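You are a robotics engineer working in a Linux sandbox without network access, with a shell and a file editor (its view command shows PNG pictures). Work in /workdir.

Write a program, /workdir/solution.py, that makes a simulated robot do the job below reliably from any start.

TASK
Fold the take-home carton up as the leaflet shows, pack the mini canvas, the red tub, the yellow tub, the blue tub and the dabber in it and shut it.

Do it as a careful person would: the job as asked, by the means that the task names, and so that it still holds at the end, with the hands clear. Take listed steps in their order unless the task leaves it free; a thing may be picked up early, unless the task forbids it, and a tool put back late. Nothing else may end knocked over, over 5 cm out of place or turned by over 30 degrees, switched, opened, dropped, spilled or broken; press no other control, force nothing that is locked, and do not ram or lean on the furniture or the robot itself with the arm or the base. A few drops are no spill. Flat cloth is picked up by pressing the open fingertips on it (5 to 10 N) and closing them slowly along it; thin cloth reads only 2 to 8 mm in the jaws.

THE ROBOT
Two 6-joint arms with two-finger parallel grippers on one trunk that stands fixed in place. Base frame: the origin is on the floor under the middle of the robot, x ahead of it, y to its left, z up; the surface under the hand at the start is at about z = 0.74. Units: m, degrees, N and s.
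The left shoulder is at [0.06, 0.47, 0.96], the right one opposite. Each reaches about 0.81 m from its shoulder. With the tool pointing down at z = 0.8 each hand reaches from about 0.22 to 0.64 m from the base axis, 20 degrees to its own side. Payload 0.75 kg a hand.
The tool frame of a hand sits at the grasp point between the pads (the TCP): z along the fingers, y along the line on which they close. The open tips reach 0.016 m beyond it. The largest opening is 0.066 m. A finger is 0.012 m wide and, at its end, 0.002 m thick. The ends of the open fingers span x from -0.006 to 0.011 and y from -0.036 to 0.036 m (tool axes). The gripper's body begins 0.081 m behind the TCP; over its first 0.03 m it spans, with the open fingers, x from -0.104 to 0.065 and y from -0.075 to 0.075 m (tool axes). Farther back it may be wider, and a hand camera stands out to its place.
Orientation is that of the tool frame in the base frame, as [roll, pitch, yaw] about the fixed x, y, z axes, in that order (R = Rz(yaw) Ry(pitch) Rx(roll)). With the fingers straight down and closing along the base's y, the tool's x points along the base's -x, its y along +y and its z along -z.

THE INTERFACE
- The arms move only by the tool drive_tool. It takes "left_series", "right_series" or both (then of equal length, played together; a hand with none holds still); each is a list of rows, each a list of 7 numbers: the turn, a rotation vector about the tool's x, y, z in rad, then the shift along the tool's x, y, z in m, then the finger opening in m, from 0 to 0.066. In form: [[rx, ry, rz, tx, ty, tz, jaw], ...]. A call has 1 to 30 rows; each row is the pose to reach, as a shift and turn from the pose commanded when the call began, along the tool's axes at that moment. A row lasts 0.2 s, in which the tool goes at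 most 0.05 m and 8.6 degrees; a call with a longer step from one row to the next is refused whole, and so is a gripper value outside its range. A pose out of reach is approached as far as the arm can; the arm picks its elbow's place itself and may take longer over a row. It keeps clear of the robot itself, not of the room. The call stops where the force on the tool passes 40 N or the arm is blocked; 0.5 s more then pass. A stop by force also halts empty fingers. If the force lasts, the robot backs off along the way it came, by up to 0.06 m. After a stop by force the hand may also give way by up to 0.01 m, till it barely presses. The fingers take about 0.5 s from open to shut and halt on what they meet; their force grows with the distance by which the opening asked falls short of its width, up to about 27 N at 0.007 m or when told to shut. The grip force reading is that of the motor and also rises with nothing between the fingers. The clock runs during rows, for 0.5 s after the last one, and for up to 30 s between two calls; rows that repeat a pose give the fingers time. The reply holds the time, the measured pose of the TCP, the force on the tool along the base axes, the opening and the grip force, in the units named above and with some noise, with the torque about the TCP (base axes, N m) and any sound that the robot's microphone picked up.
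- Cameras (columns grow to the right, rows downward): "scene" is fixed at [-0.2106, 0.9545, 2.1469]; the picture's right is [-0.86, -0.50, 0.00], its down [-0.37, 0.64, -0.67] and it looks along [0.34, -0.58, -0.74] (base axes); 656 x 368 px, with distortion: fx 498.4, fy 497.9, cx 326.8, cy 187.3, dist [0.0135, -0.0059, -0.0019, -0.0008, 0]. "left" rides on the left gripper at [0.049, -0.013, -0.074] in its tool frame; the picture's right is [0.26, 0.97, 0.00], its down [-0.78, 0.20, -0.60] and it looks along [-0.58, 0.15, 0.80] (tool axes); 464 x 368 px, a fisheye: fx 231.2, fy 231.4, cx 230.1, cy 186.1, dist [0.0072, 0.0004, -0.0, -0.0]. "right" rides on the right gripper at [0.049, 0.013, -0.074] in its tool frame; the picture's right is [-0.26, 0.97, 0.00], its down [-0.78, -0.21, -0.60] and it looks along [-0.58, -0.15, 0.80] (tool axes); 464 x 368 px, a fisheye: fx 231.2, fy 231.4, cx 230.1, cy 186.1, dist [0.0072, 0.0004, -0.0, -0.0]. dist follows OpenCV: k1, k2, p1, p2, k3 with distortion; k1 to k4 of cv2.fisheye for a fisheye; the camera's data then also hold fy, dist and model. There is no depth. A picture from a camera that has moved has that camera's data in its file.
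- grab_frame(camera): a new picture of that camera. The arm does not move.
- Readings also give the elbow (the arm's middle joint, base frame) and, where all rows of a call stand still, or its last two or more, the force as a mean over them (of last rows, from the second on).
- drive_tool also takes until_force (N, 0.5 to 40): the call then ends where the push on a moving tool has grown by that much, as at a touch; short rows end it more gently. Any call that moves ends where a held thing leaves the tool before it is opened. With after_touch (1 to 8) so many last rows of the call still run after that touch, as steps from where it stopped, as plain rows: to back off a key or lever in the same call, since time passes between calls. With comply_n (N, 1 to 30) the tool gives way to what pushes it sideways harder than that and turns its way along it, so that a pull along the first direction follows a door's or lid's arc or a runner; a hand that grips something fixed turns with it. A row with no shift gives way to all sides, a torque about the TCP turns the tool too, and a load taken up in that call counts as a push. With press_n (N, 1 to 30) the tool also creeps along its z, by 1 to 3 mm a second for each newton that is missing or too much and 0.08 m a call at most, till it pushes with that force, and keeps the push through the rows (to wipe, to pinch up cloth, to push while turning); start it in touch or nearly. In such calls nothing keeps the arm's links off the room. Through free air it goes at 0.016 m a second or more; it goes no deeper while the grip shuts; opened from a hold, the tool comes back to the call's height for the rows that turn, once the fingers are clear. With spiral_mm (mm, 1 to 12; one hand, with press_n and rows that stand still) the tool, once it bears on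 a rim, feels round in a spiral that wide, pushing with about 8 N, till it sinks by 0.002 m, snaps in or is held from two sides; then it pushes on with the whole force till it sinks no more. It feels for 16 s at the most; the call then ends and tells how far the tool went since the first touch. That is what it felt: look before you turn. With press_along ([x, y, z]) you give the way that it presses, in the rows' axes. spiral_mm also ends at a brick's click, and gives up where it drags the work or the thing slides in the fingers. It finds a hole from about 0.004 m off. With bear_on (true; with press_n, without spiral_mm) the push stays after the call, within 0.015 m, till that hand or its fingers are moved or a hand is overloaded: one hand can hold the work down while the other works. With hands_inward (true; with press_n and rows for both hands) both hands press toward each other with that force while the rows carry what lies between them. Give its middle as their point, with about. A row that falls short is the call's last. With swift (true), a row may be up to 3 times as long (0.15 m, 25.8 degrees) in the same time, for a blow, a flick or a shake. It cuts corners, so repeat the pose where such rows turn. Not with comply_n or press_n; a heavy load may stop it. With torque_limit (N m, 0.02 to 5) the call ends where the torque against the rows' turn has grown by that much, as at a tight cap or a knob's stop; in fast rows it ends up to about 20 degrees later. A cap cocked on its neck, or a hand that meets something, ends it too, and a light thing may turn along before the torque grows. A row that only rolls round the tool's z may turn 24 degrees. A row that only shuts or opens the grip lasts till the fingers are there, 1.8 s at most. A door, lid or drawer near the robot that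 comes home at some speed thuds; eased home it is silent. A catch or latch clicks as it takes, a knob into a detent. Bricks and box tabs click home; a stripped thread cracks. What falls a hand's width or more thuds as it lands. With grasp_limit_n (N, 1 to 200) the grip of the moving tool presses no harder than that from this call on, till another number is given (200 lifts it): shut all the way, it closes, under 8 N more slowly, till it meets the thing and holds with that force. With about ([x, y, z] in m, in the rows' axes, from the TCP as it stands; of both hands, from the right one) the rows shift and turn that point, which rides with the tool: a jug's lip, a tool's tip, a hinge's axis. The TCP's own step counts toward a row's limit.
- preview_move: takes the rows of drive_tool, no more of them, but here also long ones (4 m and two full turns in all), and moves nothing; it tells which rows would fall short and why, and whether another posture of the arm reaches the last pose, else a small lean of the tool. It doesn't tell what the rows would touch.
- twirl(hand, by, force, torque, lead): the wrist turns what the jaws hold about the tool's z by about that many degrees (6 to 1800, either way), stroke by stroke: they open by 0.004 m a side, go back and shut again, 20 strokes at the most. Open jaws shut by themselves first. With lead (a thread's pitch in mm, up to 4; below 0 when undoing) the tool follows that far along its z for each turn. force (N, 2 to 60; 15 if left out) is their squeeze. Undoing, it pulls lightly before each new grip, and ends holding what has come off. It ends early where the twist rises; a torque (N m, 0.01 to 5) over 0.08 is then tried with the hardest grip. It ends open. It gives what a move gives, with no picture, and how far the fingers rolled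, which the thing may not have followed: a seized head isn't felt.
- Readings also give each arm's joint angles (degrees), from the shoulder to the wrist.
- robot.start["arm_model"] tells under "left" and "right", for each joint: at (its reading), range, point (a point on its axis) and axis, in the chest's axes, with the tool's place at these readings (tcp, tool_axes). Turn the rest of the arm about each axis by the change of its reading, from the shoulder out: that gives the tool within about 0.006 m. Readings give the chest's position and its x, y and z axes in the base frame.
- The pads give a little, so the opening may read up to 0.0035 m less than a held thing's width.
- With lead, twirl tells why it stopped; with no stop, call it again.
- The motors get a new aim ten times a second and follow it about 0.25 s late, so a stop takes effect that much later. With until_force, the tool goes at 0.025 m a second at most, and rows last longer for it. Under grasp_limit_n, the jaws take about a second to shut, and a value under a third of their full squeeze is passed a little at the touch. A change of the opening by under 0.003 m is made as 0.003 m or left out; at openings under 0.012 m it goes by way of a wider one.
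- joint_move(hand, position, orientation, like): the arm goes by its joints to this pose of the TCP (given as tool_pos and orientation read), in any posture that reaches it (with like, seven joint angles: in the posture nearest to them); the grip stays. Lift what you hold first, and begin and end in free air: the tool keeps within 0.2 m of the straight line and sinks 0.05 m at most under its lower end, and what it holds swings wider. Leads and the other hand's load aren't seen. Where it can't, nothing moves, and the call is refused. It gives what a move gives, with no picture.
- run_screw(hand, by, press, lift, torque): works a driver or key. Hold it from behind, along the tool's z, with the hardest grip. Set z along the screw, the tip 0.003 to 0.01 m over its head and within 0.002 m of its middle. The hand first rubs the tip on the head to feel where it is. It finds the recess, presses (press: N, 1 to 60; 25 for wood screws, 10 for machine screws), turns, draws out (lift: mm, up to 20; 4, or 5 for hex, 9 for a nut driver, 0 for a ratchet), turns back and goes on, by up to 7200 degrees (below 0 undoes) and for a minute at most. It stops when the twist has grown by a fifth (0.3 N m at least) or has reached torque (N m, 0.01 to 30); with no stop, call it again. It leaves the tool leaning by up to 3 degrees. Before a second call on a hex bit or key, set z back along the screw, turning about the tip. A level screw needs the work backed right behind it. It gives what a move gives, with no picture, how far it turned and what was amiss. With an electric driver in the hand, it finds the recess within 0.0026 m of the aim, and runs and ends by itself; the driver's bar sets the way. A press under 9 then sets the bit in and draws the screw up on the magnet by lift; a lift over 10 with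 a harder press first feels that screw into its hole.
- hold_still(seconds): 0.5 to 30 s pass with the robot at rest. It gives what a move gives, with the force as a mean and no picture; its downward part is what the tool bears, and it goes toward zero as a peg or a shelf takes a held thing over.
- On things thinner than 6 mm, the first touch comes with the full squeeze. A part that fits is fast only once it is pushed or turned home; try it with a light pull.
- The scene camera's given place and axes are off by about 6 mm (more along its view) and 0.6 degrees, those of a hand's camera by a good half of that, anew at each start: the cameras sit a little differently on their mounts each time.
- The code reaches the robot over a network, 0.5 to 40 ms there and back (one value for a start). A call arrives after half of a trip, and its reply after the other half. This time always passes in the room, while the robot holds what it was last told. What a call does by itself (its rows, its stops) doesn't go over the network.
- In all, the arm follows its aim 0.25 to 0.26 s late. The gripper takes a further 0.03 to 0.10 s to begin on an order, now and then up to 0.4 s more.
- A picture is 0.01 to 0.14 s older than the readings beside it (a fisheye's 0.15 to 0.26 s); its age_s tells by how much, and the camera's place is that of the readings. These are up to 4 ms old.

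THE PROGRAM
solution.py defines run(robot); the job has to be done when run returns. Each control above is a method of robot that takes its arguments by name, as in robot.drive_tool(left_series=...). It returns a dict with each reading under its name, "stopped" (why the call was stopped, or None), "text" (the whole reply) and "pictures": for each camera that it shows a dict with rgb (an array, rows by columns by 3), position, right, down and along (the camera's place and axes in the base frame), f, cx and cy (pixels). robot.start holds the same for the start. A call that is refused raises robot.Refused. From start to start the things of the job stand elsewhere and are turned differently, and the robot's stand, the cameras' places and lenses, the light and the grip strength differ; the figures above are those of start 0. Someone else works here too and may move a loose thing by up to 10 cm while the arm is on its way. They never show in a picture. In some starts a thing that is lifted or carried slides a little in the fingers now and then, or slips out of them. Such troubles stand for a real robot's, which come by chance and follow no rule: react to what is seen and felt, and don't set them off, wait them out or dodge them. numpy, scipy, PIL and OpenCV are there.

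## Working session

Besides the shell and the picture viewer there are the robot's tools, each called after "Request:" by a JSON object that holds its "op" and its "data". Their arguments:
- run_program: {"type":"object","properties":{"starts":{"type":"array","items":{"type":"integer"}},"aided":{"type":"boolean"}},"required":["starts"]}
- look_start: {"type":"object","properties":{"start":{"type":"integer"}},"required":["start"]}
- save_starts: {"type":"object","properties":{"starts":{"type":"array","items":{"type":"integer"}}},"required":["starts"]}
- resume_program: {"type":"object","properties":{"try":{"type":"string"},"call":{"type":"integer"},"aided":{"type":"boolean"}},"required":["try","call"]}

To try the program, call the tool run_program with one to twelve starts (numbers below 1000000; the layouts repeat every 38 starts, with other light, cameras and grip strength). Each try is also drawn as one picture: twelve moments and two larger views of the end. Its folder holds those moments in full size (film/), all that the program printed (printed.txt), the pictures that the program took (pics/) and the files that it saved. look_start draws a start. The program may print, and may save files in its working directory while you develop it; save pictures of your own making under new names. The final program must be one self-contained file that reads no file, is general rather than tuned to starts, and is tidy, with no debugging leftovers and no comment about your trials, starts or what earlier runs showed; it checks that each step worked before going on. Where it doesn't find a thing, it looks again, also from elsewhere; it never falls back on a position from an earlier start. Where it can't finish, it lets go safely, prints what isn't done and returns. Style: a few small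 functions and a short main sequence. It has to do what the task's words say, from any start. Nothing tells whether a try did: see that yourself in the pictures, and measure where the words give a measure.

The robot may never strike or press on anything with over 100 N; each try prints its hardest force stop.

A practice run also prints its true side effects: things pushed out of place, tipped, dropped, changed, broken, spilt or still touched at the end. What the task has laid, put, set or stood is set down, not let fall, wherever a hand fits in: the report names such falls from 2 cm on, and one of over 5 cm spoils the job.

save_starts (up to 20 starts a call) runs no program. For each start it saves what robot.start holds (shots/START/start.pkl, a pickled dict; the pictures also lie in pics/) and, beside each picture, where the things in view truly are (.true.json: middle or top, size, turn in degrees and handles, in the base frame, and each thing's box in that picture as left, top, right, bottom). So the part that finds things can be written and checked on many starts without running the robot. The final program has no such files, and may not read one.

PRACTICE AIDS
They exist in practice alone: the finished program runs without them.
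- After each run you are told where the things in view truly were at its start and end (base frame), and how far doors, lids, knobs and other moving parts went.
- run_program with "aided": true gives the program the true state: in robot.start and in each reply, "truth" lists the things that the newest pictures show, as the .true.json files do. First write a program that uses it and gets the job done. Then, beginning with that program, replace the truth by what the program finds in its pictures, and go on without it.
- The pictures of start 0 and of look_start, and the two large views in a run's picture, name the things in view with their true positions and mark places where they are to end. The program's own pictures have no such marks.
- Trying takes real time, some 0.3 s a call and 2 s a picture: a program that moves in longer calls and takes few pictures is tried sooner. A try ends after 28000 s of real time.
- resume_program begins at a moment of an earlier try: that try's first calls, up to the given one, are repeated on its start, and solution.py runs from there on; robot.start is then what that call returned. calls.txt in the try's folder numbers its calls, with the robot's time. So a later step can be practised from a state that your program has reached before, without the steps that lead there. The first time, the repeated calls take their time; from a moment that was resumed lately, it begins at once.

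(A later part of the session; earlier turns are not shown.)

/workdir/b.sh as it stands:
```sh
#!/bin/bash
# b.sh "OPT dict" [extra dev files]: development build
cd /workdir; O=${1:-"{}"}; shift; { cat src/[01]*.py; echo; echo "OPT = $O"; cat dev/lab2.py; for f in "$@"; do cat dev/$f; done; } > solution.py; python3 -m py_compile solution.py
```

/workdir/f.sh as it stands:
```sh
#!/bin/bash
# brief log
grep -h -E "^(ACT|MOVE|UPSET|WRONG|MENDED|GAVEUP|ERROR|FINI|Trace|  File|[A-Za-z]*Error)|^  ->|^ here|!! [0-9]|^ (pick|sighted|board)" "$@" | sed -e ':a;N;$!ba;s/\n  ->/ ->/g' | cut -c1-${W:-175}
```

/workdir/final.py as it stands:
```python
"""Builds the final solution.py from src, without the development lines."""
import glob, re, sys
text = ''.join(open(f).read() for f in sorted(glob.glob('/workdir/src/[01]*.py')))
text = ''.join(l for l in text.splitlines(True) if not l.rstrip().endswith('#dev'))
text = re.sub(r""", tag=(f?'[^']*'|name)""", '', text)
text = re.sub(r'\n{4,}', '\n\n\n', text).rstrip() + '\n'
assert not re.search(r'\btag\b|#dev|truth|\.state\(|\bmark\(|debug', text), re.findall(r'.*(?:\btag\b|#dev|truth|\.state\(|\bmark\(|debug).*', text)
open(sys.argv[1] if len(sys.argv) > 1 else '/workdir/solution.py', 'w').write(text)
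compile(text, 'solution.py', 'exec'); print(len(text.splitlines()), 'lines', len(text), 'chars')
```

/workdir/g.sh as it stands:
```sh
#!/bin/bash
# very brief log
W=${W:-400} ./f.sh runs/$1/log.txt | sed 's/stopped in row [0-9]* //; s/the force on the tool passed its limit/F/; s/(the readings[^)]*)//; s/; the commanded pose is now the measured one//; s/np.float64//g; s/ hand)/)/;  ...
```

```bash
cd /workdir; ./g.sh 081_start255 | tail -5 | cut -c1-200; cp -r src old/src_081; python3 final.py; wc solution.py; sed -n 1,420p solution.py
```

```text
front roll_front 10.3
WRONG 281 {'front': -28}
WRONG 281 {'front': -28}
 !! 308 (right): the held thing left the tool; 
 !! 316 heard: click, click -> 321 t=462 [.431 -.106] 16 front=90(90) top=90(80) inner=90(99) sideL=90(nan) fearL=90(90) sideR=92(
1953 lines 106312 chars
  1953  14202 106312 solution.py
"""Folds the take-home carton, packs the art things in it and shuts it.

The hand cameras keep track of the carton's place, its crease angles and the arms' own errors. Each fold is made by one
hand while the other holds the carton down, and is looked at afterwards and repeated if need be. Folded card springs
back, so every flap is taken well past the angle at which it is to stay.

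Poses are 4 x 4 matrices in metres; angles are in degrees; places on the carton are in millimetres.
"""
import collections
import itertools
import re
import time

import cv2
import numpy as np
from scipy.spatial import ConvexHull
from scipy.spatial.transform import Rotation

HANDS = ('left', 'right')
X, Y, Z = np.eye(3)
OUTWARD = {'left': Y, 'right': -Y}
STILL = np.zeros(3)
TABLE_Z = 0.74


class Upset(Exception):
    """A move did not go as planned."""


class GaveUp(Exception):
    """The job can't be finished."""


# ---------------------------------------------------------------- Geometry

def sind(angle): return np.sin(np.radians(angle))
def cosd(angle): return np.cos(np.radians(angle))
def way(angle): return np.exp(1j * np.radians(angle))
def norm(v): return np.linalg.norm(v, axis=-1)
def unit(v): return np.asarray(v, float) / (np.linalg.norm(v) + 1e-12)
def rot(axis, angle): return cv2.Rodrigues(unit(axis) * np.radians(angle))[0]
def inv(T): return pose(T[:3, :3].T, -T[:3, :3].T @ T[:3, 3])
def apply(T, points): return np.asarray(points) @ T[:3, :3].T + T[:3, 3]
def yaw_of(T): return np.degrees(np.arctan2(T[1, 0], T[0, 0]))
def on_table(x, y, yaw): return pose(rot(Z, yaw), [x, y, TABLE_Z])
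def shifted(T, shift): return pose(T[:3, :3], T[:3, 3] + shift)
def raised(T, mm): return shifted(T, Z * mm / 1000)
def turn_between(A, B): return Rotation.from_matrix(B[:3, :3] @ A[:3, :3].T).as_rotvec()
def turned(T, turn, shift): return pose(cv2.Rodrigues(turn)[0] @ T[:3, :3], T[:3, 3] + shift)
def between(A, B, t): return turned(A, turn_between(A, B) * t, (B - A)[:3, 3] * t)
def steps(start, end, size): return np.linspace(start, end, int(abs(end - start) / size) + 2)
def other(hand): return HANDS[hand == 'left']


def pose(R, place):
    T = np.eye(4)
    T[:3, :3], T[:3, 3] = R, place
    return T


def about(point, axis, angle):
    turn = rot(axis, angle)
    return pose(turn, point - turn @ point)


def downward(closing):
    """The tool's axes with the fingers straight down, closing along a level direction."""
    return np.column_stack([np.cross(Z, closing), closing, -Z])


# ---------------------------------------------------------------- The arms' build

SHOULDER = {'left': np.array([0.06, 0.47, 0.96]), 'right': np.array([0.06, -0.47, 0.96])}
UPPER, KINK, FORE, HAND = np.hypot(0.3, 0.06), np.degrees(np.arctan(0.2)), 0.3, 0.1997
TOOL = np.array([[0, 0, 1], [0, 1, 0], [-1, 0, 0.]])
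SENSE = {'left': np.array([-1, 1, 1, -1, 1, -1]), 'right': np.ones(6)}
JOINT_RANGE = np.array([[-174, -103, 22, -174, -104, -174], [174, 69, 177, 174, 125, 174]])
OPEN = 0.066
TIP = np.array([0.0037, 0, 0.016])
FINGER = np.array([(-1.2, 0, 16), (8.6, 0, 16), (8.6, 2.2, 16), (21, 18, -28), (28, 27, -50), (19, 28, -52), (16, 26, -76),
                   (19, 8, -89), (-27, 0, -60)]) / 1000
BULK = np.array([(0, y, -92, 23) for y in (-56, -28, 0, 28, 56)]
                + [(-76, 0, -120, 33), (-35, 0, -120, 33), (42, -10, -88, 24), (42, 10, -88, 24), (0, 0, -160, 36), (0, 0, -200, 40)]) / 1000


def chain(hand, q):
    """The tool's pose at these joint angles, and each joint's point and axis."""
    waist, shoulder = rot(Z, q[0]), SHOULDER[hand]
    elbow = shoulder + waist @ rot(Y, q[1] + KINK) @ Z * UPPER
    fore = waist @ rot(Y, q[1] + q[2] - 90)
    wrist, rolled = elbow + fore[:, 0] * FORE, fore @ rot(X, q[3])
    last = rolled @ rot(Y, q[4]) @ rot(X, q[5])
    return (pose(last @ TOOL, wrist + last[:, 0] * HAND), np.array([shoulder, shoulder, elbow, wrist, wrist, wrist]),
            np.array([Z, waist[:, 1], waist[:, 1], fore[:, 0], rolled[:, 1], last[:, 0]]))


def to_wrist(hand, T):
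    return T[:3, 3] - HAND * T[:3, 2] - SHOULDER[hand]


def solve(hand, T):
    """The joint angles that bring the tool to a pose, or as near as the stretched arm gets."""
    d = to_wrist(hand, T)
    waist = np.degrees(np.arctan2(d[1], d[0]))
    bend = np.degrees(np.arccos(np.clip((d @ d - UPPER ** 2 - FORE ** 2) / (2 * UPPER * FORE), -1, 0.987)))
    lean = np.degrees(np.arctan2(np.hypot(d[0], d[1]), d[2])) - np.angle(UPPER + FORE * way(bend), deg=True)
    M = (rot(Z, waist) @ rot(Y, lean + bend - 90)).T @ T[:3, :3] @ TOOL.T
    wrist = np.degrees([np.arctan2(M[1, 0], -M[2, 0]), np.arccos(np.clip(M[0, 0], -1, 1)), np.arctan2(M[0, 1], M[0, 2])])
    return np.array([waist, lean - KINK, bend + KINK, *wrist])


def jacobian(hand, q):
    """The tool's turn and shift for each joint's turn."""
    T, points, axes = chain(hand, q)
    return np.c_[axes, np.cross(axes, T[:3, 3] - points)].T


def fingertips(T, gap):
    return apply(T, [TIP - Y * gap / 2, TIP + Y * gap / 2])


def balls(hand, T):
    """Centres and radii of spheres that cover a gripper's body and its forearm."""
    elbow, wrist = chain(hand, solve(hand, T))[1][2:4]
    return np.vstack([apply(T, BULK[:, :3]), np.linspace(elbow, wrist, 6)[:-1]]), np.r_[BULK[:, 3], [0.04] * 5]


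def comfort(hand, poses):
    """How many degrees the arm has left to its nearest limit on its way through these poses."""
    q = np.unwrap([solve(hand, T) for T in poses], period=360, axis=0).T
    beyond = np.clip(norm([to_wrist(hand, T) for T in poses]) - 0.604, 0, None)
    return np.min([70 - q[1], (q[2] - 25) / 2 - 300 * beyond, (176 - q[2]) / 2, q[4] - 12, 126 - q[4], *(175 - abs(q[[3, 5]])) / 2])


# ---------------------------------------------------------------- The carton's build
# Its frame lies under the middle of the base, with y toward the lid. L and R are its left and right as seen from the front
# wall; fear and bear are the front and back ears.

CARD = 0.0028
SPAN = dict(side=48.5, front=48.2, top=6.8, inner=44.6, back=48., lid=183.2, wing=40.6, flap=38.7)
SLOTS = [np.array([(k * 33, -92.1), (k * 69.5, -92.1), (k * 69.5, -87.3), (k * 33, -87.3)][::-k]) / 1000 for k in (-1, 1)]


def cut_blank():
    """For each panel its parent, a point on its crease, the crease's axis and its outline on the flat blank."""
    middle = dict(base=(None, 0, 1, [(91.5, -96.5), (91.5, 96.5)]),
                  front=('base', -96.5, -1, [(93.6, -144.7), (93.6, -96.5)]),
                  top=('front', -144.7, -1, [(89.7, -151.5), (90, -144.7)]),
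                  inner=('top', -151.5, -1, [(32.5, -196.1), (35, -199), (66, -199), (68.5, -196.1), (86.6, -196.1), (89.7, -151.5)]),
                  back=('base', 96.5, 1, [(92, 96.5), (92, 144.5)]),
                  lid=('back', 144.5, 1, [(86.7, 144.5), (86.7, 327.7)]),
                  flap=('lid', 327.7, 1, [(81.5, 327.7), (69.5, 366.4)]))
    right = dict(side=('base', (91.5, 0), (0, -1), [(91.5, -93.3), (140, -93.3), (140, 93.3), (91.5, 93.3)]),
                 fear=('side', (0, -93.3), (-1, 0), [(95.3, -152), (128, -152), (138.1, -133), (138.1, -93.3), (95.3, -93.3)]),
                 bear=('side', (0, 93.3), (1, 0), [(95.3, 93.3), (138.1, 93.3), (138.1, 128), (128, 147.1), (95.3, 147.1)]),
                 wing=('lid', (86.7, 0), (0, -1), [(86.7, 149.2), (97, 152.4), (107, 160.6), (117, 173.6), (127.3, 193), (127.3, 304.5), (86.7, 320.2)]))
    panels = {name: (parent, (0, y), (sense, 0), half + [(-u, v) for u, v in half[::-1]]) for name, (parent, y, sense, half) in middle.items()}
    for (end, k), (name, (parent, point, axis, outline)) in itertools.product((('L', -1), ('R', 1)), right.items()):
        panels[name + end] = parent + end * (parent in right), (k * point[0], point[1]), (axis[0], k * axis[1]), [(k * u, v) for u, v in outline][::k]
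    return {name: (parent, np.array([*point, 500 * CARD]) / 1000, np.array([*axis, 0.]), np.array(outline) / 1000)
            for name, (parent, point, axis, outline) in panels.items()}


PANELS = cut_blank()
NAMES = list(PANELS)
HINGES = NAMES[1:]


def lineage(name):
    return [] if name == 'base' else lineage(PANELS[name][0]) + [name]


def fold(angles, tipped=False):
    """Each panel's pose in the carton's frame at these crease angles. A tipped carton lies on its back wall, with the base in the air."""
    frames = {'base': about(*PANELS['back'][1:3], -angles['back']) if tipped else np.eye(4)}
    for name in HINGES:
        parent, point, axis, _ = PANELS[name]
        frames[name] = frames[parent] @ about(point, axis, angles.get(name, 0.))
    return frames


def hull(outline):
    """Outward normals and distances of the lines that bound an outline."""
    planes = ConvexHull(outline).equations
    return planes[:, :2], -planes[:, 2]


def beyond(bounds, points):
    """How far points lie outside a hull, seen from above; below 0 inside it."""
    return (points[..., :2] @ bounds[0].T - bounds[1]).max(-1)


MOVED_BY = np.array([[hinge in lineage(name) for hinge in HINGES] for name in NAMES])
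HULLS = [hull(PANELS[name][3]) for name in NAMES]


def border_points():
    """Points along the panels' borders: panel, place, outward normal, and the panel that is creased on there (or -1)."""
    found = []
    for i, name in enumerate(NAMES):
        for outline in [PANELS[name][3]] + SLOTS * (name == 'base'):
            for a, b in zip(outline, np.roll(outline, -1, 0)):
                out, count = unit([(b - a)[1], -(b - a)[0]]), round(norm(b - a) / 0.005)
                for p in a + np.outer(np.arange(count) + 0.5, b - a) / max(count, 1):
                    joined = [j for j, bounds in enumerate(HULLS) if j != i and beyond(bounds, p + 0.0005 * out) < 0]
                    if not joined or joined[0] > i:
                        found += [(i, (*p, z), (*out, 0), joined[0] if joined else -1) for z in (0, CARD)]
    return [np.array(column) for column in zip(*found)]


EDGE_PANEL, EDGE_POINT, EDGE_OUT, EDGE_CREASE = border_points()


def panel_hits(frames, eye, points):
    """For each panel, where the line of sight to each point meets it (1 is at the point), or inf."""
    hits = np.full((len(NAMES), len(points)), np.inf)
    for i, bounds in enumerate(HULLS):
        start = apply(inv(frames[i]), eye)
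        ray = apply(inv(frames[i]), points) - start
        for z in (0.0003, CARD - 0.0003):
            t = (z - start[2]) / np.where(abs(ray[:, 2]) < 1e-9, 1e-9, ray[:, 2])
            hits[i] = np.minimum(hits[i], np.where((beyond(bounds, start + ray * t[:, None]) < -0.0003) & (t > 0), t, np.inf))
    return hits


# ---------------------------------------------------------------- The hand cameras

class Camera:
    """A hand camera: its fisheye lens, and its mount on the tool as fitted to the fingers in its picture."""

    def __init__(self, picture, tool, gap):
        self.f = np.array([picture['f'], picture.get('fy', picture['f'])])
        self.centre = np.array([picture['cx'], picture['cy']])
        self.bend = [*np.asarray(picture.get('dist', []), float)[3::-1], 1]
        axes = Rotation.from_matrix(np.column_stack([picture['right'], picture['down'], picture['along']])).as_matrix()
        self.mount = self.fit_mount(picture['rgb'].max(2), inv(tool) @ pose(axes, picture['position']), gap)
        self.tint = np.zeros(3)

    def project(self, points, eye):
        p = apply(inv(eye), points)
        off_axis = np.hypot(p[..., 0], p[..., 1]) + 1e-12
        angle = np.arctan2(off_axis, p[..., 2])
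        return p[..., :2] * (angle * np.polyval(self.bend, angle * angle) / off_axis)[..., None] * self.f + self.centre

    @staticmethod
    def finger_edges(gap):
        """Points on the fingers' outlines, with the direction of each."""
        lines = [((-1.18, .03, 16), (-.346, .092, -1), np.linspace(2, 50, 20), 1), ((-1.18, .03, 16), (1, 0, 0), np.linspace(1.95, 7.8, 6), -1),
                 ((8.57, 2.2, 16), (.209, .406, -1), np.linspace(2, 35, 20), -1)]
        both = [((np.add(start, np.multiply(along, d)) / 1000 + Y * gap / 2) * [1, k, 1], np.multiply(along, [1, k, 1]) * k * sense)
                for k in (-1, 1) for start, along, spread, sense in lines for d in spread]
        return map(np.array, zip(*both))

    def fit_mount(self, grey, given, gap):
        points, along = self.finger_edges(gap)
        x, prior = np.zeros(6), np.diag(np.repeat([0.005, 0.0035], 3) ** -2)
        def seen(x, shift=0.): return self.project(points + shift, turned(given, x[:3], x[3:]))
        for reach in (25, 15, 8, 4, 3, 2):
            uv = seen(x)
            normal = (seen(x, along * 1e-4) - uv)[:, ::-1] * [-1, 1]
            normal /= norm(normal)[:, None]
            d = np.arange(-reach - 1, reach + 1.01, 0.5)
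            lines = (uv[:, None] + normal[:, None] * d[:, None]).astype(np.float32)
            smooth = cv2.GaussianBlur(np.minimum(grey, 255 if reach < 5 else 110).astype(np.float32), (0, 0), 0.7)
            profile, d = cv2.remap(smooth, lines[..., 0], lines[..., 1], cv2.INTER_LINEAR), d[1:-1]
            rise = np.clip(profile[:, 2:] - profile[:, :-2], 0, None)
            from_dark = rise * (profile[:, 1:-1] < 170)
            peak = (from_dark * np.exp(-0.5 * (d / reach) ** 2)).argmax(1)
            mass = (rise * (abs(np.arange(len(d)) - peak[:, None]) <= 3)) ** 2
            found = uv + normal * (mass @ d / (mass.sum(1) + 1e-9))[:, None]
            for _ in range(6):
                miss, *nudged = [((seen(x + 1e-5 * e) - found) * normal).sum(1) for e in np.eye(7, 6, -1)]
                J = (nudged - miss).T / 1e-5
                weight = (from_dark.max(1) > 5) / (max(0.5, reach / 4) ** 2 + miss ** 2)
                x = x - np.linalg.solve(J.T @ (J * weight[:, None]) + prior, J.T @ (weight * miss) + prior @ x)
        return turned(given, x[:3], x[3:])


class View:
    """A hand camera's picture with the arm's readings; blind marks the fingers and whatever is too dark to judge."""

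    def __init__(self, rgb, camera, arm):
        self.rgb, self.camera, self.hand, self.read, self.q = rgb, camera, arm.hand, arm.read, arm.q
        self.eye = arm.read @ camera.mount
        self.fingers = np.zeros(rgb.shape[:2], np.uint8)
        cv2.circle(self.fingers, tuple(map(int, camera.centre)), 550, 1, 640)
        for k in (-1, 1):
            finger = camera.project((FINGER + Y * arm.gap / 2) * [1, k, 1], camera.mount)
            cv2.fillConvexPoly(self.fingers, cv2.convexHull(finger.astype(np.int32)), 1)
        light = np.percentile(rgb[self.fingers == 0][:, 0], 85)
        dark = cv2.morphologyEx((rgb.max(2) < 0.33 * light).astype(np.uint8), cv2.MORPH_OPEN, np.ones((6, 6)))
        self.blind = cv2.dilate(dark | self.fingers, np.ones((7, 7))).astype(np.float32)
        self.log = np.log(rgb.astype(np.float32) + 8)
        self.shade, self.warmth = np.log(rgb[..., 0] + np.float32(0.25 * light)), self.log[..., 0] - self.log[..., 1]

    def edge_profiles(self, uv, normal, kind, outline, reach):
        """Shifts along each edge's normal, how strongly the picture shows the edge at each, and which edges are hidden."""
        fine = 2 if reach < 8 else 1
        d, two = np.arange(-reach - 2, reach + 2.1, 1 / fine), 2 * fine

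        def sample(image, aside, border=0):
            lines = (uv[:, None] + normal[:, None] * d[:, None] + aside * normal[:, None, ::-1] * [1, -1]).astype(np.float32)
            return cv2.remap(image, lines[..., 0], lines[..., 1], cv2.INTER_LINEAR, borderValue=border)

        def across(image, blur):
            image = cv2.GaussianBlur(image, (0, 0), blur + reach / 25)
            profile = sum(sample(image, aside) for aside in (-2, 0, 2)) / 3
            return profile, profile[:, fine:-3 * fine] - profile[:, 3 * fine:-fine]

        shade, drop = across(self.shade, 0.6)
        groove = np.minimum(shade[:, :-2 * two], shade[:, 2 * two:]) - shade[:, two:-two]
        strength = np.choose(kind[:, None], [drop, -drop, 1.5 * abs(drop), 3 * groove])
        strength = np.maximum(strength, outline[:, None] * np.maximum(0.4 * abs(drop), 2 * (across(self.warmth, 1.2)[1] - 0.012)))
        hidden = sample(self.blind, 0, 1)[:, two:-two] > 0
        return d[two:-two], np.where(hidden, 0, strength), hidden[:, hidden.shape[1] // 2]


# ---------------------------------------------------------------- Keeping track of the carton

# An arm's errors are each joint's play, which changes with every move, each joint's lasting offset, and a lasting shift.
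PLAY = np.radians([0.12, 0.12, 0.08, 0.2, 0.3, 0.15])
LASTING = np.r_[np.radians([0.7, 0.5, 0.6, 2.2, 1.6, 2]), 0.0022, 0.0022, 0.002]
DRIFT = 0.015


def by_errors(hand, q):
    """The tool's turn and shift for each of an arm's errors."""
    J = jacobian(hand, q)
    return np.c_[J, J, np.eye(6, 3, -3)]


class Belief:
    """A Kalman filter over the carton's pose, its crease angles and the errors of both arms."""
    ANGLES, ARM = slice(6, 20), {'left': slice(20, 35), 'right': slice(35, 50)}

    def __init__(self):
        self.start, self.tipped, self.x = on_table(0, 0, 0), False, np.zeros(50)
        self.P = np.diag(np.square([0.003] * 20 + [*PLAY, *LASTING] * 2))
        self.views, self.score, self.edges, self.found = None, 0., np.zeros(len(NAMES)), np.zeros(len(NAMES))

    @property
    def share(self): return self.found.sum() / (self.edges.sum() + 5)
    def carton(self): return turned(self.start, self.x[:3], self.x[3:6])
    def angles(self): return dict(zip(HINGES, np.degrees(self.x[self.ANGLES])))
    def frames(self): return self.carton() @ np.array([*fold(self.angles(), self.tipped).values()])
    def loosen(self, part, sd): self.P[part, part] += np.diag(np.square(sd))

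    def stir(self, hand, share):
        """Allows for a move that has changed this share of an arm's play."""
        kept = np.ones_like(self.x)
        kept[self.ARM[hand]][:6] = np.sqrt(1 - share)
        self.x, self.P = self.x * kept, self.P * np.outer(kept, kept)
        self.loosen(self.ARM[hand], np.sqrt(share) * np.r_[PLAY, DRIFT * LASTING])

    def points(self):
        frames = self.frames()[EDGE_PANEL]
        return np.einsum('nij,nj->ni', frames[:, :3, :3], EDGE_POINT) + frames[:, :3, 3]

    def anew(self, parts=(), values=(), sds=()):
        """A copy with some parts of the state set afresh."""
        new = Belief()
        new.start, new.tipped, new.x, new.P = self.start, self.tipped, self.x.copy(), self.P.copy()
        for i, value, sd in zip(parts, values, sds):
            new.P[i, :] = new.P[:, i] = 0
            new.x[i], new.P[i, i] = value, sd ** 2
        return new

    def guessing(self, guess, sd=7):
        """A copy with some crease angles, and perhaps whether the carton is tipped, set afresh."""
        names = [name for name in HINGES if name in guess]
        new = self.anew([6 + HINGES.index(name) for name in names], np.radians([guess[name] for name in names]), [np.radians(sd)] * len(names))
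        new.tipped = guess.get('tipped', self.tipped)
        return new

    def jostled(self, shift):
        """A copy in which the carton may have been pushed by about this much, and a lid that is half up may have swayed."""
        new, back = self.anew(), 6 + HINGES.index('back')
        new.loosen(slice(2, 5), [5 * shift, shift, shift])
        if 15 < self.angles()['back'] < 60 and not self.tipped:
            new.loosen(slice(back, back + 2), np.radians([4, 2]))
        return new

    def placed(self, T, shift=0.012, turn=3):
        """A copy in which the carton lies flat on the table within about this much of a pose."""
        new = self.anew(range(6), [0] * 6, [0.003, 0.003, np.radians(turn), shift, shift, 0.0003])
        new.start = on_table(*T[:2, 3], yaw_of(T))
        return new

    def true_tool(self, hand, T, q, sense=1):
        """Where a tool that is read at T really is; with sense -1, the reverse."""
        error = sense * by_errors(hand, q) @ self.x[self.ARM[hand]]
        return turned(T, error[:3], error[3:])

    def eye(self, view):
        return self.true_tool(view.hand, view.read, view.q) @ view.camera.mount

    def sight(self, view):
        """The edges in view: pixel, normal, kind (face, far side of a cut, fold, flat crease), whether they lie against the
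        table, the derivative of their shift by the state, their panel and their weight."""
        frames, eye, project = self.frames(), self.eye(view), view.camera.project
        R, top, crease = frames[EDGE_PANEL, :3, :3], EDGE_POINT[:, 2] > 0, EDGE_CREASE >= 0
        bend = np.where(crease, self.x[5 + EDGE_CREASE], 0)
        out, up = np.einsum('nij,nj->ni', R, EDGE_OUT), R[:, :, 2] * np.where(top, 1, -1)[:, None]
        p = self.points() - out * (top * np.tan(np.clip(bend, 0, 2.1) / 2) * CARD / 2)[:, None]
        uv, far = project(p, eye), norm(eye[:3, 3] - p)
        face, cut = (((eye[:3, 3] - p) * normal).sum(1) / far > 0.05 for normal in (up, out))
        k = np.flatnonzero((face | cut & ~crease) & (uv > 3).all(1) & (uv < np.subtract(view.rgb.shape[1::-1], 4)).all(1) & (p[:, 2] > TABLE_Z - 0.02))
        k = k[view.fingers[uv[k, 1].astype(int), uv[k, 0].astype(int)] == 0]
        hits = panel_hits(frames, eye[:3, 3], p[k])
        for own in (EDGE_PANEL, np.where(crease, EDGE_CREASE, EDGE_PANEL)):
            hits[own[k], np.arange(len(k))] = np.inf
        clear = hits.min(0) > 1 - 0.0005 / far[k]
        k, backed = k[clear], np.isfinite(hits.min(0)[clear])
        p, uv, face, cut, crease, bend, out, up = (a[k] for a in (p, uv, face, cut, crease, bend, out, up))
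        by_shift = np.stack([(project(p + 1e-4 * e, eye) - uv) / 1e-4 for e in np.eye(3)], -1)
        along = np.einsum('nij,nj->ni', by_shift, np.cross(up, out))
        normal = along[:, ::-1] * [1, -1] / norm(along)[:, None]
        normal *= np.sign(np.einsum('ni,nij,nj->n', normal, by_shift, np.where(face[:, None], out, up)))[:, None]
        g = np.einsum('ni,nij->nj', normal, by_shift)
        J = np.zeros((len(k), len(self.x)))
```

```bash
cd /workdir; sed -n 420,625p solution.py
```

```text
        J = np.zeros((len(k), len(self.x)))
        J[:, :6] = np.c_[np.cross(p - self.carton()[:3, 3], g), g]
        for j, name in enumerate(HINGES):
            sense = MOVED_BY[EDGE_PANEL[k], j] - 1. * (self.tipped and name == 'back')
            J[:, 6 + j] = sense * (np.cross(p - apply(frames[j + 1], PANELS[name][1]), g) @ frames[j + 1, :3, :3] @ PANELS[name][2])
        J[:, self.ARM[view.hand]] = -np.c_[np.cross(p - view.read[:3, 3], g), g] @ by_errors(view.hand, view.q)
        kind = np.where(crease, np.where(abs(bend) < 0.45, 3, 2), np.where(face, np.where(cut | ~backed, 0, 2), 1))
        thin = abs((g * up).sum(1)) * CARD < 2.5
        outline = ~backed & (kind != 3) & (~cut | crease | thin & (p[:, 2] > TABLE_Z + 0.015))
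        weight = np.clip(norm(along) / 800, 0, 1) * ~(thin & (kind == 1)) * np.array([1, 0.5, 0.5, 0.25])[kind]
        return [a[weight > 0] for a in (uv, normal, kind, outline, J, EDGE_PANEL[k], weight)]

    def fitted(self, view, offset=0., doubts=(1, 0.6, 0.35, 0.2)):
        """A copy that is fitted to a picture, with each panel's edges in view, those that were found, and a score to compare guesses by."""
        new, info = self.anew(), np.linalg.inv(self.P)
        new.x += offset
        for doubt in (*doubts, 0.12, 0.07, 0.04, 0, 0):
            uv, normal, kind, outline, J, panel, weight = new.sight(view)
            if len(uv) < 15:
                return self.anew()
            sd = np.clip(doubt * np.sqrt(((J @ self.P) * J).sum(1)), 0, 20) + 0.8
            d, strength, hidden = view.edge_profiles(uv, normal, kind, outline, int(min(40, 2.5 * np.percentile(sd, 90))))
            before, after = np.roll(strength, 1, 1), np.roll(strength, -1, 1)
            likely = ((strength >= before) & (strength > after) & (abs(d) < d[-1])) * np.clip((strength - 0.012) / 0.08, 0, 1) * (1 + strength)
            at = d + (d[1] - d[0]) * np.clip((after - before) / (2 * (2 * strength - before - after) + 1e-6), -0.5, 0.5)
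            weight, change = weight * ~hidden, np.zeros_like(self.x)
            for _ in range(4):
                pull = likely * np.exp(-0.5 * ((at - (J @ change)[:, None]) / sd[:, None]) ** 2)
                total = pull.sum(1)
                trust = weight / (total + 0.15) / (2 * sd) ** 2
                A = J.T @ (J * (trust * total)[:, None]) + info
                change = np.linalg.solve(A, J.T @ (trust * (pull * at).sum(1)) - info @ (new.x - self.x))
            new.x += change
        P, moved = np.linalg.inv(A), new.x - self.x
        new.edges, new.found = (np.bincount(panel, part, len(NAMES)) for part in (weight, weight * (total > 0.15)))
        new.P, new.score = (P + P.T) / 2, (1.7 * new.found - 0.7 * new.edges).sum() - 0.5 * moved @ info @ moved
        return new

    def refitted(self, view):
        """The card's parallel edges look alike, so a poor fit is tried again with the carton shifted each way."""
        fit = self.fitted(view)
        shifts = [np.r_[STILL, k * axis, np.zeros(44)] for axis in fit.carton().T[:2, :3] for k in (-0.01, 0.01) if fit.share < 0.78]
        return max([fit] + [self.fitted(view, fit.x - self.x + shift, (0.35, 0.2)) for shift in shifts], key=lambda belief: belief.score)

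    def seeing(self, views, with_care=False):
        """A copy that is fitted to those of the pictures that bear it out."""
        new, fits = self.anew(), []
        for view in views:
            fits.append(new.refitted(view) if with_care else new.fitted(view))
            new = fits[-1] if fits[-1].share > 0.45 else new
        new.views = views
        new.score, new.edges, new.found = (sum(parts) for parts in zip(*((fit.score, fit.edges, fit.found) for fit in fits)))
        return new

    def mended(self, views, fixed):
        """This fitted belief, or a clearly better one with other angles for the panels that fit worst."""
        best, lack = self, (self.edges - 1.3 * self.found) * [name in HINGES and name not in fixed for name in NAMES]
        for i in [i for i in lack.argsort()[:-3:-1] if lack[i] > 3]:
            name, angle = NAMES[i], best.angles()[NAMES[i]]
            guesses = [{name: angle + more} for more in (0, -14, 14, -30, 30, -48, 60, 90) if -25 < angle + more < 115 or not more]
            guesses += [{name: bent_back} for bent_back in (-45, -65, -85) if 'ear' in name]
            guesses += [dict(front=front, top=top, inner=2) for front in (12, 32, 52) for top in (5, 28, 55, 80) if name == 'inner']
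            same, *others = (best.guessing(guess, 6).seeing(views) for guess in guesses)
            rivals = [rival for rival in others if rival.found[i] > max(same.found[i] + 4, 0.75 * rival.edges[i]) and rival.score > same.score + 6]
            best = max(rivals, key=lambda belief: belief.score, default=same if same.found[i] > best.found[i] + 4 else best)
        return best


# ---------------------------------------------------------------- Finding things by their colours

# By how much redder (a), yellower (b) and brighter (v) than the table they are, in logarithms.
COLOURS = dict(table=lambda a, b, v: (abs(a) < .035) & (abs(b) < .08) & (v < .3),
               card=lambda a, b, v: ((a > .04) | (v > .3)) & (a < .18) & (abs(b) < .16),
               laden_board=lambda a, b, v: (a > .2) | (abs(b) > .13),
               wood=lambda a, b, v: (a > .2) & (a < .55) & (b > .15) & (b < .65) & (v > -.36),
               dark=lambda a, b, v: (a < .2) & (abs(b) < .25) & (v < -.45),
               red=lambda a, b, v: a > .62,
               yellow=lambda a, b, v: (a > -.02) & (a < .5) & (b > .45) & (b > .3 + 1.1 * a),
               blue=lambda a, b, v: (a < .12) & (b < -.33),
               sky=lambda a, b, v: (a < .06) & (b < -.09 + np.clip(v, 0, .13)) & (b > -.42) & (v > -.2),
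               grass=lambda a, b, v: (a < .17) & (b > .35))


def prism(outline, low, high): return np.array([(x, y, z) for x, y in outline for z in (low, high)]) / 1000
def block(x0, x1, y0, y1, low, high): return prism(itertools.product((x0, x1), (y0, y1)), low, high)
def carton_shape(frames): return [('card', apply(F, prism(PANELS[name][3] * 1000, 0, CARD * 1000))) for name, F in frames.items()]


TUB = prism([(18 * cosd(a), 18 * sind(a)) for a in range(0, 360, 30)], 0, 20)
BOARD = block(-120, 120, -45, 45, 0, 6)
BOARD_HULL = hull(BOARD[::2, :2])
SHAPES = {'mini canvas': [('sky', block(-35, 35, 4, 25, 16, 16)), ('grass', block(-35, 35, -25, 2, 16, 16))],
          'red tub': [('red', TUB)], 'yellow tub': [('yellow', TUB)], 'blue tub': [('blue', TUB)],
          'dabber': [('wood', block(-45, 24, -7.5, 7.5, 8.5, 8.5)), ('dark', block(26, 45, -8, 8, 8.5, 8.5))]}


def table_tint(views):
    """The table's colour in one camera: the greener of the plain greys ahead."""
    ahead, found = np.array([*itertools.product(np.arange(0.36, 0.75, 0.006), np.arange(-0.6, 0.6, 0.006), [TABLE_Z])]), []
    for view in views:
        uv = view.camera.project(ahead, view.eye)
        u, v = uv[norm(uv - view.camera.centre) < 175].astype(int).T
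        colour = cv2.blur(view.log, (3, 3))[v, u]
        colour = colour[(colour.min(1) > 4.2) & (np.ptp(colour, axis=1) < 0.4)]
        green = colour[:, 1] - colour[:, 0]
        found.append(colour[green.argsort()[int(0.6 * len(green)):]])
    colour = np.vstack(found)
    return np.median(colour - colour.mean(1, keepdims=True), 0)


def evidence(view, colour):
    """For each pixel 1 where it has this colour, -1 where it has another and 0 where that can't be told."""
    c = cv2.GaussianBlur(view.log, (0, 0), 0.8) - view.camera.tint
    a, b, v = c[..., 0] - c[..., 1], c[..., 1] - c[..., 2], c.mean(2)
    table = COLOURS['table'](a, b, 0) & (view.blind == 0) & (view.rgb.max(2) < 240)
    v = v - np.median(v[table] if table.sum() > 2000 else v[view.blind == 0] - 0.3)
    unknown = (view.fingers > 0) | COLOURS['dark'](a, b, v + 0.25) & (colour != 'dark')
    return np.where(unknown, 0, 2. * COLOURS[colour](a, b, v) - 1).astype(np.float32)


def plan_view(view, colour, centre, cells, size):
    """The evidence for a colour as it falls on the level plane through centre; rows run along x."""
    k = np.arange(-cells, cells + 1) * size
    uv = view.camera.project(centre + np.stack(np.broadcast_arrays(k[:, None], k, 0.), -1), view.eye).astype(np.float32)
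    return cv2.remap(evidence(view, colour), uv[..., 0], uv[..., 1], cv2.INTER_LINEAR)


def find(views, shape, near, reach, yaws, size, possible=lambda x, y: True):
    """Where on the level of near a shape's coloured parts match these views best: a score of up to 1, and the pose."""
    points, colours = np.vstack([part for _, part in shape]), {colour for colour, _ in shape}
    centre, cells = near + Z * np.median(points[:, 2]), int(reach / size)
    half = int((norm(points[:, :2]).max() + 0.6 * np.ptp(points[:, 2])) / size) + 8
    plans, best = [{colour: plan_view(view, colour, centre, cells + half, size) for colour in colours} for view in views], (-np.inf, None)
    shifts = np.arange(-cells, cells + 1) * size
    allowed = possible(near[0] + shifts[:, None], near[1] + shifts)
    for yaw in yaws:
        sums = dict.fromkeys(colours, 0)
        for view, plan in zip(views, plans):
            eye, masks = view.eye[:3, 3], {colour: np.zeros((2 * half + 1,) * 2, np.float32) for colour in colours}
            for colour, part in shape:
                rays = part @ rot(Z, yaw).T + near - eye
                cast = (eye - centre + rays * (centre[2] - eye[2]) / np.minimum(rays[:, 2:], -0.02)) / size + half
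                cv2.fillConvexPoly(masks[colour], cv2.convexHull((cast[:, 1::-1] * 16).astype(np.int32)), 1, shift=4)
            whole = np.max([*masks.values()], 0)
            around = cv2.dilate(whole, np.ones((11, 11))) - whole
            for colour, mask in masks.items():
                sums[colour] += np.array([cv2.matchTemplate(seen, area / (area.sum() + 1e-3), cv2.TM_CCORR)
                                          for area in (mask, around) for seen in (np.maximum(plan[colour], 0), abs(plan[colour]))])
        each = [hit / (seen + 0.15) - (spilt + 0.05) / (seen_around + 0.1) for hit, seen, spilt, seen_around in sums.values()]
        score = np.where(allowed, (np.mean(each, 0) + np.min(each, 0)) / 2, -1)
        if score.max() > best[0]:
            i, j = np.unravel_index(score.argmax(), score.shape)
            best = score.max(), pose(rot(Z, yaw), near + np.array([shifts[i], shifts[j], 0]))
    return best


def table_edge(views):
    """How far ahead the table begins."""
    rows = sum(plan_view(view, 'table', np.array([0.3, 0, TABLE_Z]), 125, 0.004) for view in views).sum(1)
    return 0.3 + (np.convolve(rows, [1] * 6 + [-1] * 6, 'same')[90:150].argmax() - 35.5) * 0.004


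def table_width(views):
    """How far the table reaches to the right and to the left."""
    columns = (sum(plan_view(view, 'table', np.array([0.55, 0, TABLE_Z]), 90, 0.01) for view in views)[65:115] > 0.5).sum(0)
    ends = (np.flatnonzero(columns > 10) - 90) * 0.01
    return ends.min(initial=-0.5), ends.max(initial=0.5)


# ---------------------------------------------------------------- Moving the soft arms
# A row is a true pose of the tool, a finger opening and the force with which the hand is to push there.

STIFFNESS = np.radians([58, 175, 150, 60, 37, 10])
FRICTION = np.array([0.2, 0.85, 0.5, 0.6, 0.35, 0.75])
SAG = np.array([0, -0.25, 0.1, 0, 0, 0])
DEAD_WEIGHT = 5.
STAND = np.array([0.177, 0.836])  # x and z of the front top edge of the robot's own stand
PARK = {hand: pose(downward(Y), [0.33, 0, 0.93] + 0.33 * OUTWARD[hand]) for hand in HANDS}


def strained(hand, T, push):
    """The pose that has to be commanded for a push at T."""
    q = solve(hand, T)
    return chain(hand, q + push @ jacobian(hand, q)[3:] / STIFFNESS)[0]


class Arm:
    """One arm's readings and commands."""

    def __init__(self, hand, reply):
        self.hand, self.jaw, self.load, self.adrift = hand, OPEN, None, False
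        self.take(reply)
        self.restart()

    def take(self, reply):
        turn, place, joints, force, self.gap, self.grip = (
            reply[f'{self.hand}_{key}'] for key in ('orientation', 'tool_pos', 'joint angles', 'wrist_force', 'finger_gap', 'grasp_force'))
        self.read = pose(Rotation.from_euler('xyz', turn, degrees=True).as_matrix(), place)
        self.q, self.force = np.delete(joints, 2) * SENSE[self.hand], np.array(force)

    def restart(self):
        self.command, self.goal, self.aimed, self.push = self.read, self.read, self.q, STILL
        self.slack, self.trim = np.zeros(6), np.zeros(6)

    def opening(self):
        return self.jaw if self.load else OPEN
```

```bash
cd /workdir; n=$(grep -n "^def lid_row" solution.py | cut -d: -f1); m=$(grep -n "The job$" solution.py | cut -d: -f1); sed -n "${n},${m}p" solution.py
```

```text
def lid_row(st, lid, down=0., inward=0., clear=0., gap=64, wall=90):
    """The inner fingertip on the lid, and the outer one behind the back wall."""
    p = 46.6 * way(wall) + (np.interp(lid, [AJAR, 90], [54, 50]) - 1.4j) * way(wall + lid) + clear * (1 + 1j)
    return st.row(-1, p.real, p.imag, gap, np.interp(lid, [38, AJAR], [-45, -37]), np.array([-inward, 0, -down]))


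def swing_path(st):
    """Brings the lid over till it is ajar, with the fingers astride its crease. Only a lid that already stands up leaves them room
    to be open from the start."""
    wall, lid = st.rig.angle('back'), max(38, st.rig.angle('lid'))
    if st.rig.angle('back', 'lid') > 84:
        rows = [lid_row(st, st.rig.angle('lid'), clear=24, wall=wall)]
        rows += [lid_row(st, lid, inward - 1, inward, wall=angle) for angle, inward in np.linspace((wall, 1), (90, 3), 5)]
    else:
        rows = lid_path(st) + [lip_row(st, 90, lid - 8, 145, -46, None, 2.5, 1)] + [lid_row(st, lid, 2.5, 2, gap=gap) for gap in (0, 64)]
    return rows + [lid_row(st, angle, 3, 1.5) for angle in np.linspace(lid, AJAR, 4)[1:]]


def before_wall(st, x, z=38, gap=0):
    return st.row(1, x, z, gap, -45)


def on_lid(st, z, down=0.):
    return st.row(1, -30, z, 0, -34, -down * Z)


def watching(st):
    """A row from which the hand's camera sees the whole front of the carton."""
    T, jaw, push = before_wall(st, 70, 90, 66)
    return shifted(T, 0.05 * T[:3, 0]), jaw, push


def tuck_row(st, lid, flap, radius=30, push=0., down=0.):
    """The back of the shut fingers on the outside of the lid's flap."""
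    p = SPAN['lid'] * way(90 - lid) - 193 + 46.6j + (radius + 3.5j) * way(90 - lid - flap)
    return st.row(1, p.real, p.imag, 0, -34, np.array([-push, 0, -down]))


def tuck(rig, front, back):
    """The right hand presses the flap in and takes it down behind the front wall, while the left one backs the carton."""
    lid, rest = rig.angle('back', 'lid') - 90, rig.angle('flap')
    front.enter(tuck_row(front, lid, rest - 22, 32))
    rig.drive({'right': [tuck_row(front, lid, *at) for at in ((rest, 32), (85, 37, 2.5), (102, 41, 4))]}, 0.012)
    for part in ([(max(lid, 73), 114, 36, 7, 0.5)], [(78, 112, 32, 7.5, 1), (81, 109, 30, 7.5, 2), (82, 108, 30, 6, 3)]):
        rig.arm['right'].catch_up(0.5, 1)
        rig.drive({'right': [tuck_row(front, *at) for at in part], 'left': [lid_row(back, AJAR + at[0] - lid, 3 + at[4], at[3]) for at in part]}, 0.012)
        if (rig.tool('right') - rig.wanted('right'))[2, 3] > 0.009:
            raise Upset('the flap has met the top of the front wall')
        rig.arm['left'].catch_up(0.5, 1)
    rig.outcomes += [CLOSED, dict(back=88, lid=82, flap=rest)]
    rig.drive({'right': [tuck_row(front, 82, 104, 30, 3, 3)] * 2, 'left': [lid_row(back, 86, 9, 3)] * 2})
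    rig.drive({'right': [before_wall(front, -7, 52), before_wall(front, 10, 62), watching(front)], 'left': [lid_row(back, 84, 5, push) for push in (3, 1, 0)]})


def bring_down(rig, front, back):
    """The left hand swings the lid over, while the right one backs the carton; then the flap is tucked in. Tells whether it looks so."""
    def look(*guesses):
        rig.belief = rig.belief.guessing(dict(back=89), 1).guessing(dict(flap=rest), 3)
        rig.check(*HANDS, guesses=guesses, shift=0.004)
        for st in (front, back):
            st.locate()

    (first, *rows), rest = swing_path(back), rig.angle('flap')
    rig.enter({'right': before_wall(front, 16), 'left': first})
    front.enter(before_wall(front, 2.5))
    rig.outcomes = [dict(back=wall, lid=lid, flap=rest) for wall, lid in ((72, 70), (52, 52), (48, 35), (44, 12))]
    for k in range(0, len(rows), 3):
        rig.drive({'left': rows[k:k + 3]})
        if (rig.tool('left') - rig.wanted('left'))[2, 3] > 0.012:
            rig.drive({'left': [lid_row(back, 40, clear=clear) for clear in (0, 10, 40)]})
            raise Upset('the lid is blocked')
        rig.arm['left'].catch_up(0.4, 1)
    rig.drive({'right': [before_wall(front, 25)]})
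    for _ in range(2):
        rig.drive({'right': [watching(front)] * 2, 'left': [lid_row(back, AJAR, down) for down in (3.5, 0.5)]})
        look(*(dict(lid=AJAR + more) for more in (-14, -7, 0, 7, 15)))
        if rig.angle('lid') > 57:
            break
        rig.arm['left'].catch_up(0.5, 1)
    if not 48 < rig.angle('lid') < 77:
        return False
    tuck(rig, front, back)
    look(dict(lid=85, flap=92), dict(lid=77, flap=85), dict(lid=80, flap=50))
    return rig.angle('lid', 'flap') > 160 or rig.angle('back', 'lid') > 174


def press_home(rig, front, back):
    """Both hands press the lid down and give its creases time to set."""
    rig.outcomes.append(CLOSED)
    rig.drive({'left': [lid_row(back, 90, 6)], 'right': [on_lid(front, 85)]})
    rig.drive({'left': [lid_row(back, 90, 8)] * 3, 'right': [on_lid(front, *at) for at in ((58, 0), (46, 2), (44, 6))]}, 0.012)
    rig.wait(5)
    rig.tried['pressed'] += 1
    rig.drive({'right': [on_lid(front, 47), on_lid(front, 70), watching(front)]})


def shut(rig, _):
    """Brings the lid down and presses it home. Its flap springs against the front wall, and only that keeps it down."""
    leans, tucked = (0, -8, 8, -18, 18), rig.angle('back', 'lid') > 166
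    front = choose(rig, 'right', 'front', lambda st: [before_wall(st, 2), watching(st), tuck_row(st, AJAR, 50), tuck_row(st, 83, 108, push=9)], [0], leans=leans)
    back = choose(rig, 'left', 'back', lambda st: swing_path(st) + [lid_row(st, 90, 10)], [0], leans=leans, later=CLOSED)
    yield min(front.score, back.score)
    approach(rig, {front: (before_wall(front, 16), 40), back: (swing_path(back)[0], 50)})
    if tucked:
        rig.enter({'right': on_lid(front, 95), 'left': swing_path(back)[0]})
    if tucked or bring_down(rig, front, back):
        press_home(rig, front, back)
    rig.drive({'left': [lid_row(back, min(88, rig.angle('lid')), clear=clear) for clear in (3, 15, 45)]})

# ---------------------------------------------------------------- Packing

# Each thing's place in the carton (x, y, turn), and its width between the jaws, which close along its y.
PLACES = {'mini canvas': (-35, -39, 0, 50), 'red tub': (1, 19, 90, 36), 'yellow tub': (-42, 57, 90, 36),
          'blue tub': (43, 57, 90, 36), 'dabber': (48, -28, 90, 17)}
STATIONS = [(0.32, 0.40, 0.98), (0.28, 0.2, 1.02), (0.42, 0.32, 0.97), (0.36, 0.12, 1.04)]
CONVINCING = 0.3
Load = collections.namedtuple('Load', 'name lean taken_at')


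def views_from(rig, station):
    x, y, z = station
    rig.travel({hand: pose(downward(Y), [x, 0, z] + y * OUTWARD[hand]) for hand in HANDS})
    return rig.views(HANDS)


def in_carton(rig, T):
    return abs(apply(inv(rig.belief.carton()), T[:3, 3])[:2]).max() < 0.094


def packed(rig, name):
    return name in rig.inside


def note(rig, name, score, T):
    """Keeps the place of a thing that has been made out; that of a packed one in the carton's frame, so that it moves along."""
    if score > CONVINCING and in_carton(rig, T):
        rig.inside[name] = inv(rig.belief.carton()) @ T
    elif score > CONVINCING:
        rig.things[name] = T


def sighted(rig, name, view, near, reach, size):
    """How well a thing shows near a place, and its pose on whatever it lies on."""
    view.eye = rig.belief.eye(view)
    score, T = find([view], SHAPES[name], near, reach, [0] if 'tub' in name else range(0, 360, 6), size, rig.over_table)
    on_board = rig.off_boards(np.array([[*T[:2, 3], 0]])) < 5
    T[2, 3] = TABLE_Z + (CARD if in_carton(rig, T) else 0.006 * on_board)
    return score, T


def search(rig, name):
    """Looks for all missing things, from one station after another and more and more widely, till this one is found.
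    A search that has to be repeated begins at another station."""
    yield GOOD
    rig.tried['searched'] += 1
    for station in np.roll(STATIONS * 2, 1 - rig.tried['searched'], 0):
        views = views_from(rig, station)
        rig.adopt(views, [rig.belief])
        areas = [(view, [0.48, 0, 0.746] + side * OUTWARD[view.hand]) for view in views for side in (0.41, 0.1)[:1 + (station[1] < 0.35)]]
        for thing in [thing for thing in PLACES if thing not in rig.things and not packed(rig, thing)]:
            note(rig, thing, *max((sighted(rig, thing, view, near, 0.26, 0.0025) for view, near in areas), key=lambda found: found[0]))
        if name in rig.things or packed(rig, name):
            return
    raise GaveUp(f'the {name} is nowhere to be seen')


def follow(rig, name, hand, reach, size):
    """Looks for a thing where it was last seen, and forgets that place if it has gone."""
    note(rig, name, *sighted(rig, name, rig.views([hand])[0], rig.things.pop(name)[:3, 3], reach, size))
    return name in rig.things


def grasp_at(rig, hand, name, T, lean, turns=(0, 180), clear_of=()):
    """The best of the tool's poses round a thing that lies at T, after its score."""
    R, panels, options = rot(Y, lean) @ downward(Y), rig.belief.frames(), []
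    for turn in turns:
        G = T @ pose(rot(Z, turn), STILL) @ pose(R, (0.0145 if 'tub' in name else 0.0115) * Z - R @ [0.003, 0, 0.007])
        apart = min((1000 * norm((fingertips(G, OPEN) - thing[:3, 3])[:, :2]).min() - 28 for thing in clear_of), default=99)
        score = min(ease(hand, [(G,), (raised(G, 65),)]), rig.room(hand, G, panels) / 2, apart / 2)
        options.append((score - abs(solve(hand, G)[5] - rig.arm[hand].q[5]) / 60, G))
    return max(options, key=lambda option: option[0])


def taking(rig, hand, name, lean):
    others = [T for thing, T in rig.things.items() if thing != name]
    return grasp_at(rig, hand, name, rig.things[name], lean, range(0, 360, 20 if 'tub' in name else 180), others)


def nook(rig, name):
    """A thing's place in the carton, moved off the things that have come to lie near it, and further once it has been blocked."""
    def extent(thing, T): return apply(T, np.vstack([part for _, part in SHAPES[thing]])) @ ways.T

    (x, y, turn, _), ways = PLACES[name], np.array([[cosd(a), sind(a), 0] for a in range(0, 360, 15)])
    T = pose(rot(Z, turn), [x / 1000, y / 1000, CARD])
    for thing, there in rig.inside.items():
        apart = extent(name, T).min(0) - extent(thing, there).max(0)
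        T = shifted(T, ways[apart.argmax()] * np.clip(0.6 * (0.018 + 0.014 * rig.tried['blocked'] - apart.max()), 0, 0.016))
    return rig.belief.carton() @ pose(T[:3, :3], np.clip(T[:3, 3], [-0.046, -0.039, 0], [0.05, 0.063, CARD]))


def putting(rig, hand, name, lean):
    return grasp_at(rig, hand, name, nook(rig, name), lean)


def check_grip(arm):
    if not 0.011 < arm.gap < PLACES[arm.load.name][3] / 1000 + 0.005:
        arm.load = None
        raise Upset('nothing is in the jaws')


def pick(rig, name):
    """Homes in on a thing by the hand's camera and lifts it, leaning as the hand will have to in the carton."""
    options = [(putting(rig, hand, name, lean)[0] - abs(lean) / 10, hand, lean) for hand in HANDS for lean in (0, -15, 15, -27, 27)]
    score, hand, lean = max((min(score, taking(rig, hand, name, lean)[0] + 4), hand, lean) for score, hand, lean in options)
    yield score
    arm, jaw = rig.arm[hand], min(OPEN, PLACES[name][3] / 1000 + 0.024)
    for height, reach, size, leeway in ((120, 0.13, 0.002, 0.04), (45, 0.04, 0.001, 0.02)):
        was = rig.things[name]
        rig.travel({hand: rig.above(taking(rig, hand, name, lean)[1], height)})
        if not follow(rig, name, hand, reach, size) or norm((rig.things[name] - was)[:3, 3]) > leeway:
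            return
    G = raised(taking(rig, hand, name, lean)[1], -1.5 * min(3, rig.tried['missed']))
    rig.enter({hand: (raised(G, 24), jaw, STILL)})
    rig.drive({hand: [(G, jaw, STILL)]}, 0.012)
    if arm.force[2] > 6:  # fingertips that bear on the board would drag it along as they shut
        G = raised(G, 3)
        rig.drive({hand: [(G, jaw, STILL)]})
    rig.tried['missed'] += 1
    del rig.things[name]
    arm.load = Load(name, lean, G)
    rig.drive({hand: [(G, 0, STILL)] * 2}, grasp_limit_n=14)
    check_grip(arm)
    rig.drive({hand: [(raised(G, mm), 0, STILL) for mm in (8, 50)]})
    check_grip(arm)


def set_down(rig, hand, G):
    """Lowers what a hand holds till it stands, lets go of it and lifts the hand."""
    arm = rig.arm[hand]
    rig.enter({hand: (raised(G, 26), 0, STILL)})
    rig.drive({hand: [(raised(G, 4), 0, STILL), (raised(G, -1), 0, -1.5 * Z)]}, 0.012)
    check_grip(arm)
    if (rig.tool(hand) - G)[2, 3] > 0.0085 and in_carton(rig, G) and rig.tried['blocked'] < 2:
        rig.tried['blocked'] += 1
        raise Upset(f'the {arm.load.name} has landed on something')
    jaw, arm.load = arm.gap + 0.012, None
    rig.drive({hand: [(raised(G, -1), jaw, -1.5 * Z)] * 2})
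    rig.drive({hand: [(raised(G, 10), jaw, STILL), (raised(G, 55), jaw, STILL), (raised(G, 75), OPEN, STILL)]})


def place(rig, hand):
    arm = rig.arm[hand]
    name, lean, _ = arm.load
    yield GOOD
    rig.travel({hand: rig.above(putting(rig, hand, name, lean)[1], 65)})
    check_grip(arm)
    rig.check(other(hand), hand)
    G = putting(rig, hand, name, lean)[1]
    set_down(rig, hand, G)
    rig.things[name] = on_table(*apply(G, TIP)[:2], 0)
    follow(rig, name, hand, 0.04, 0.0015)


def pack(rig, name):
    """The next action toward having a thing in the carton."""
    for hand, arm in rig.arm.items():
        if arm.load:
            return place(rig, hand)
    if rig.belief.tipped:
        return set_on_base(rig)
    return pick(rig, name) if name in rig.things else search(rig, name)


# ---------------------------------------------------------------- The job
```

```bash
cd /workdir; cp solution.py old/final_082.py; ./b.sh "dict(log=1,until=2600)"
```

```text
(no output)
```

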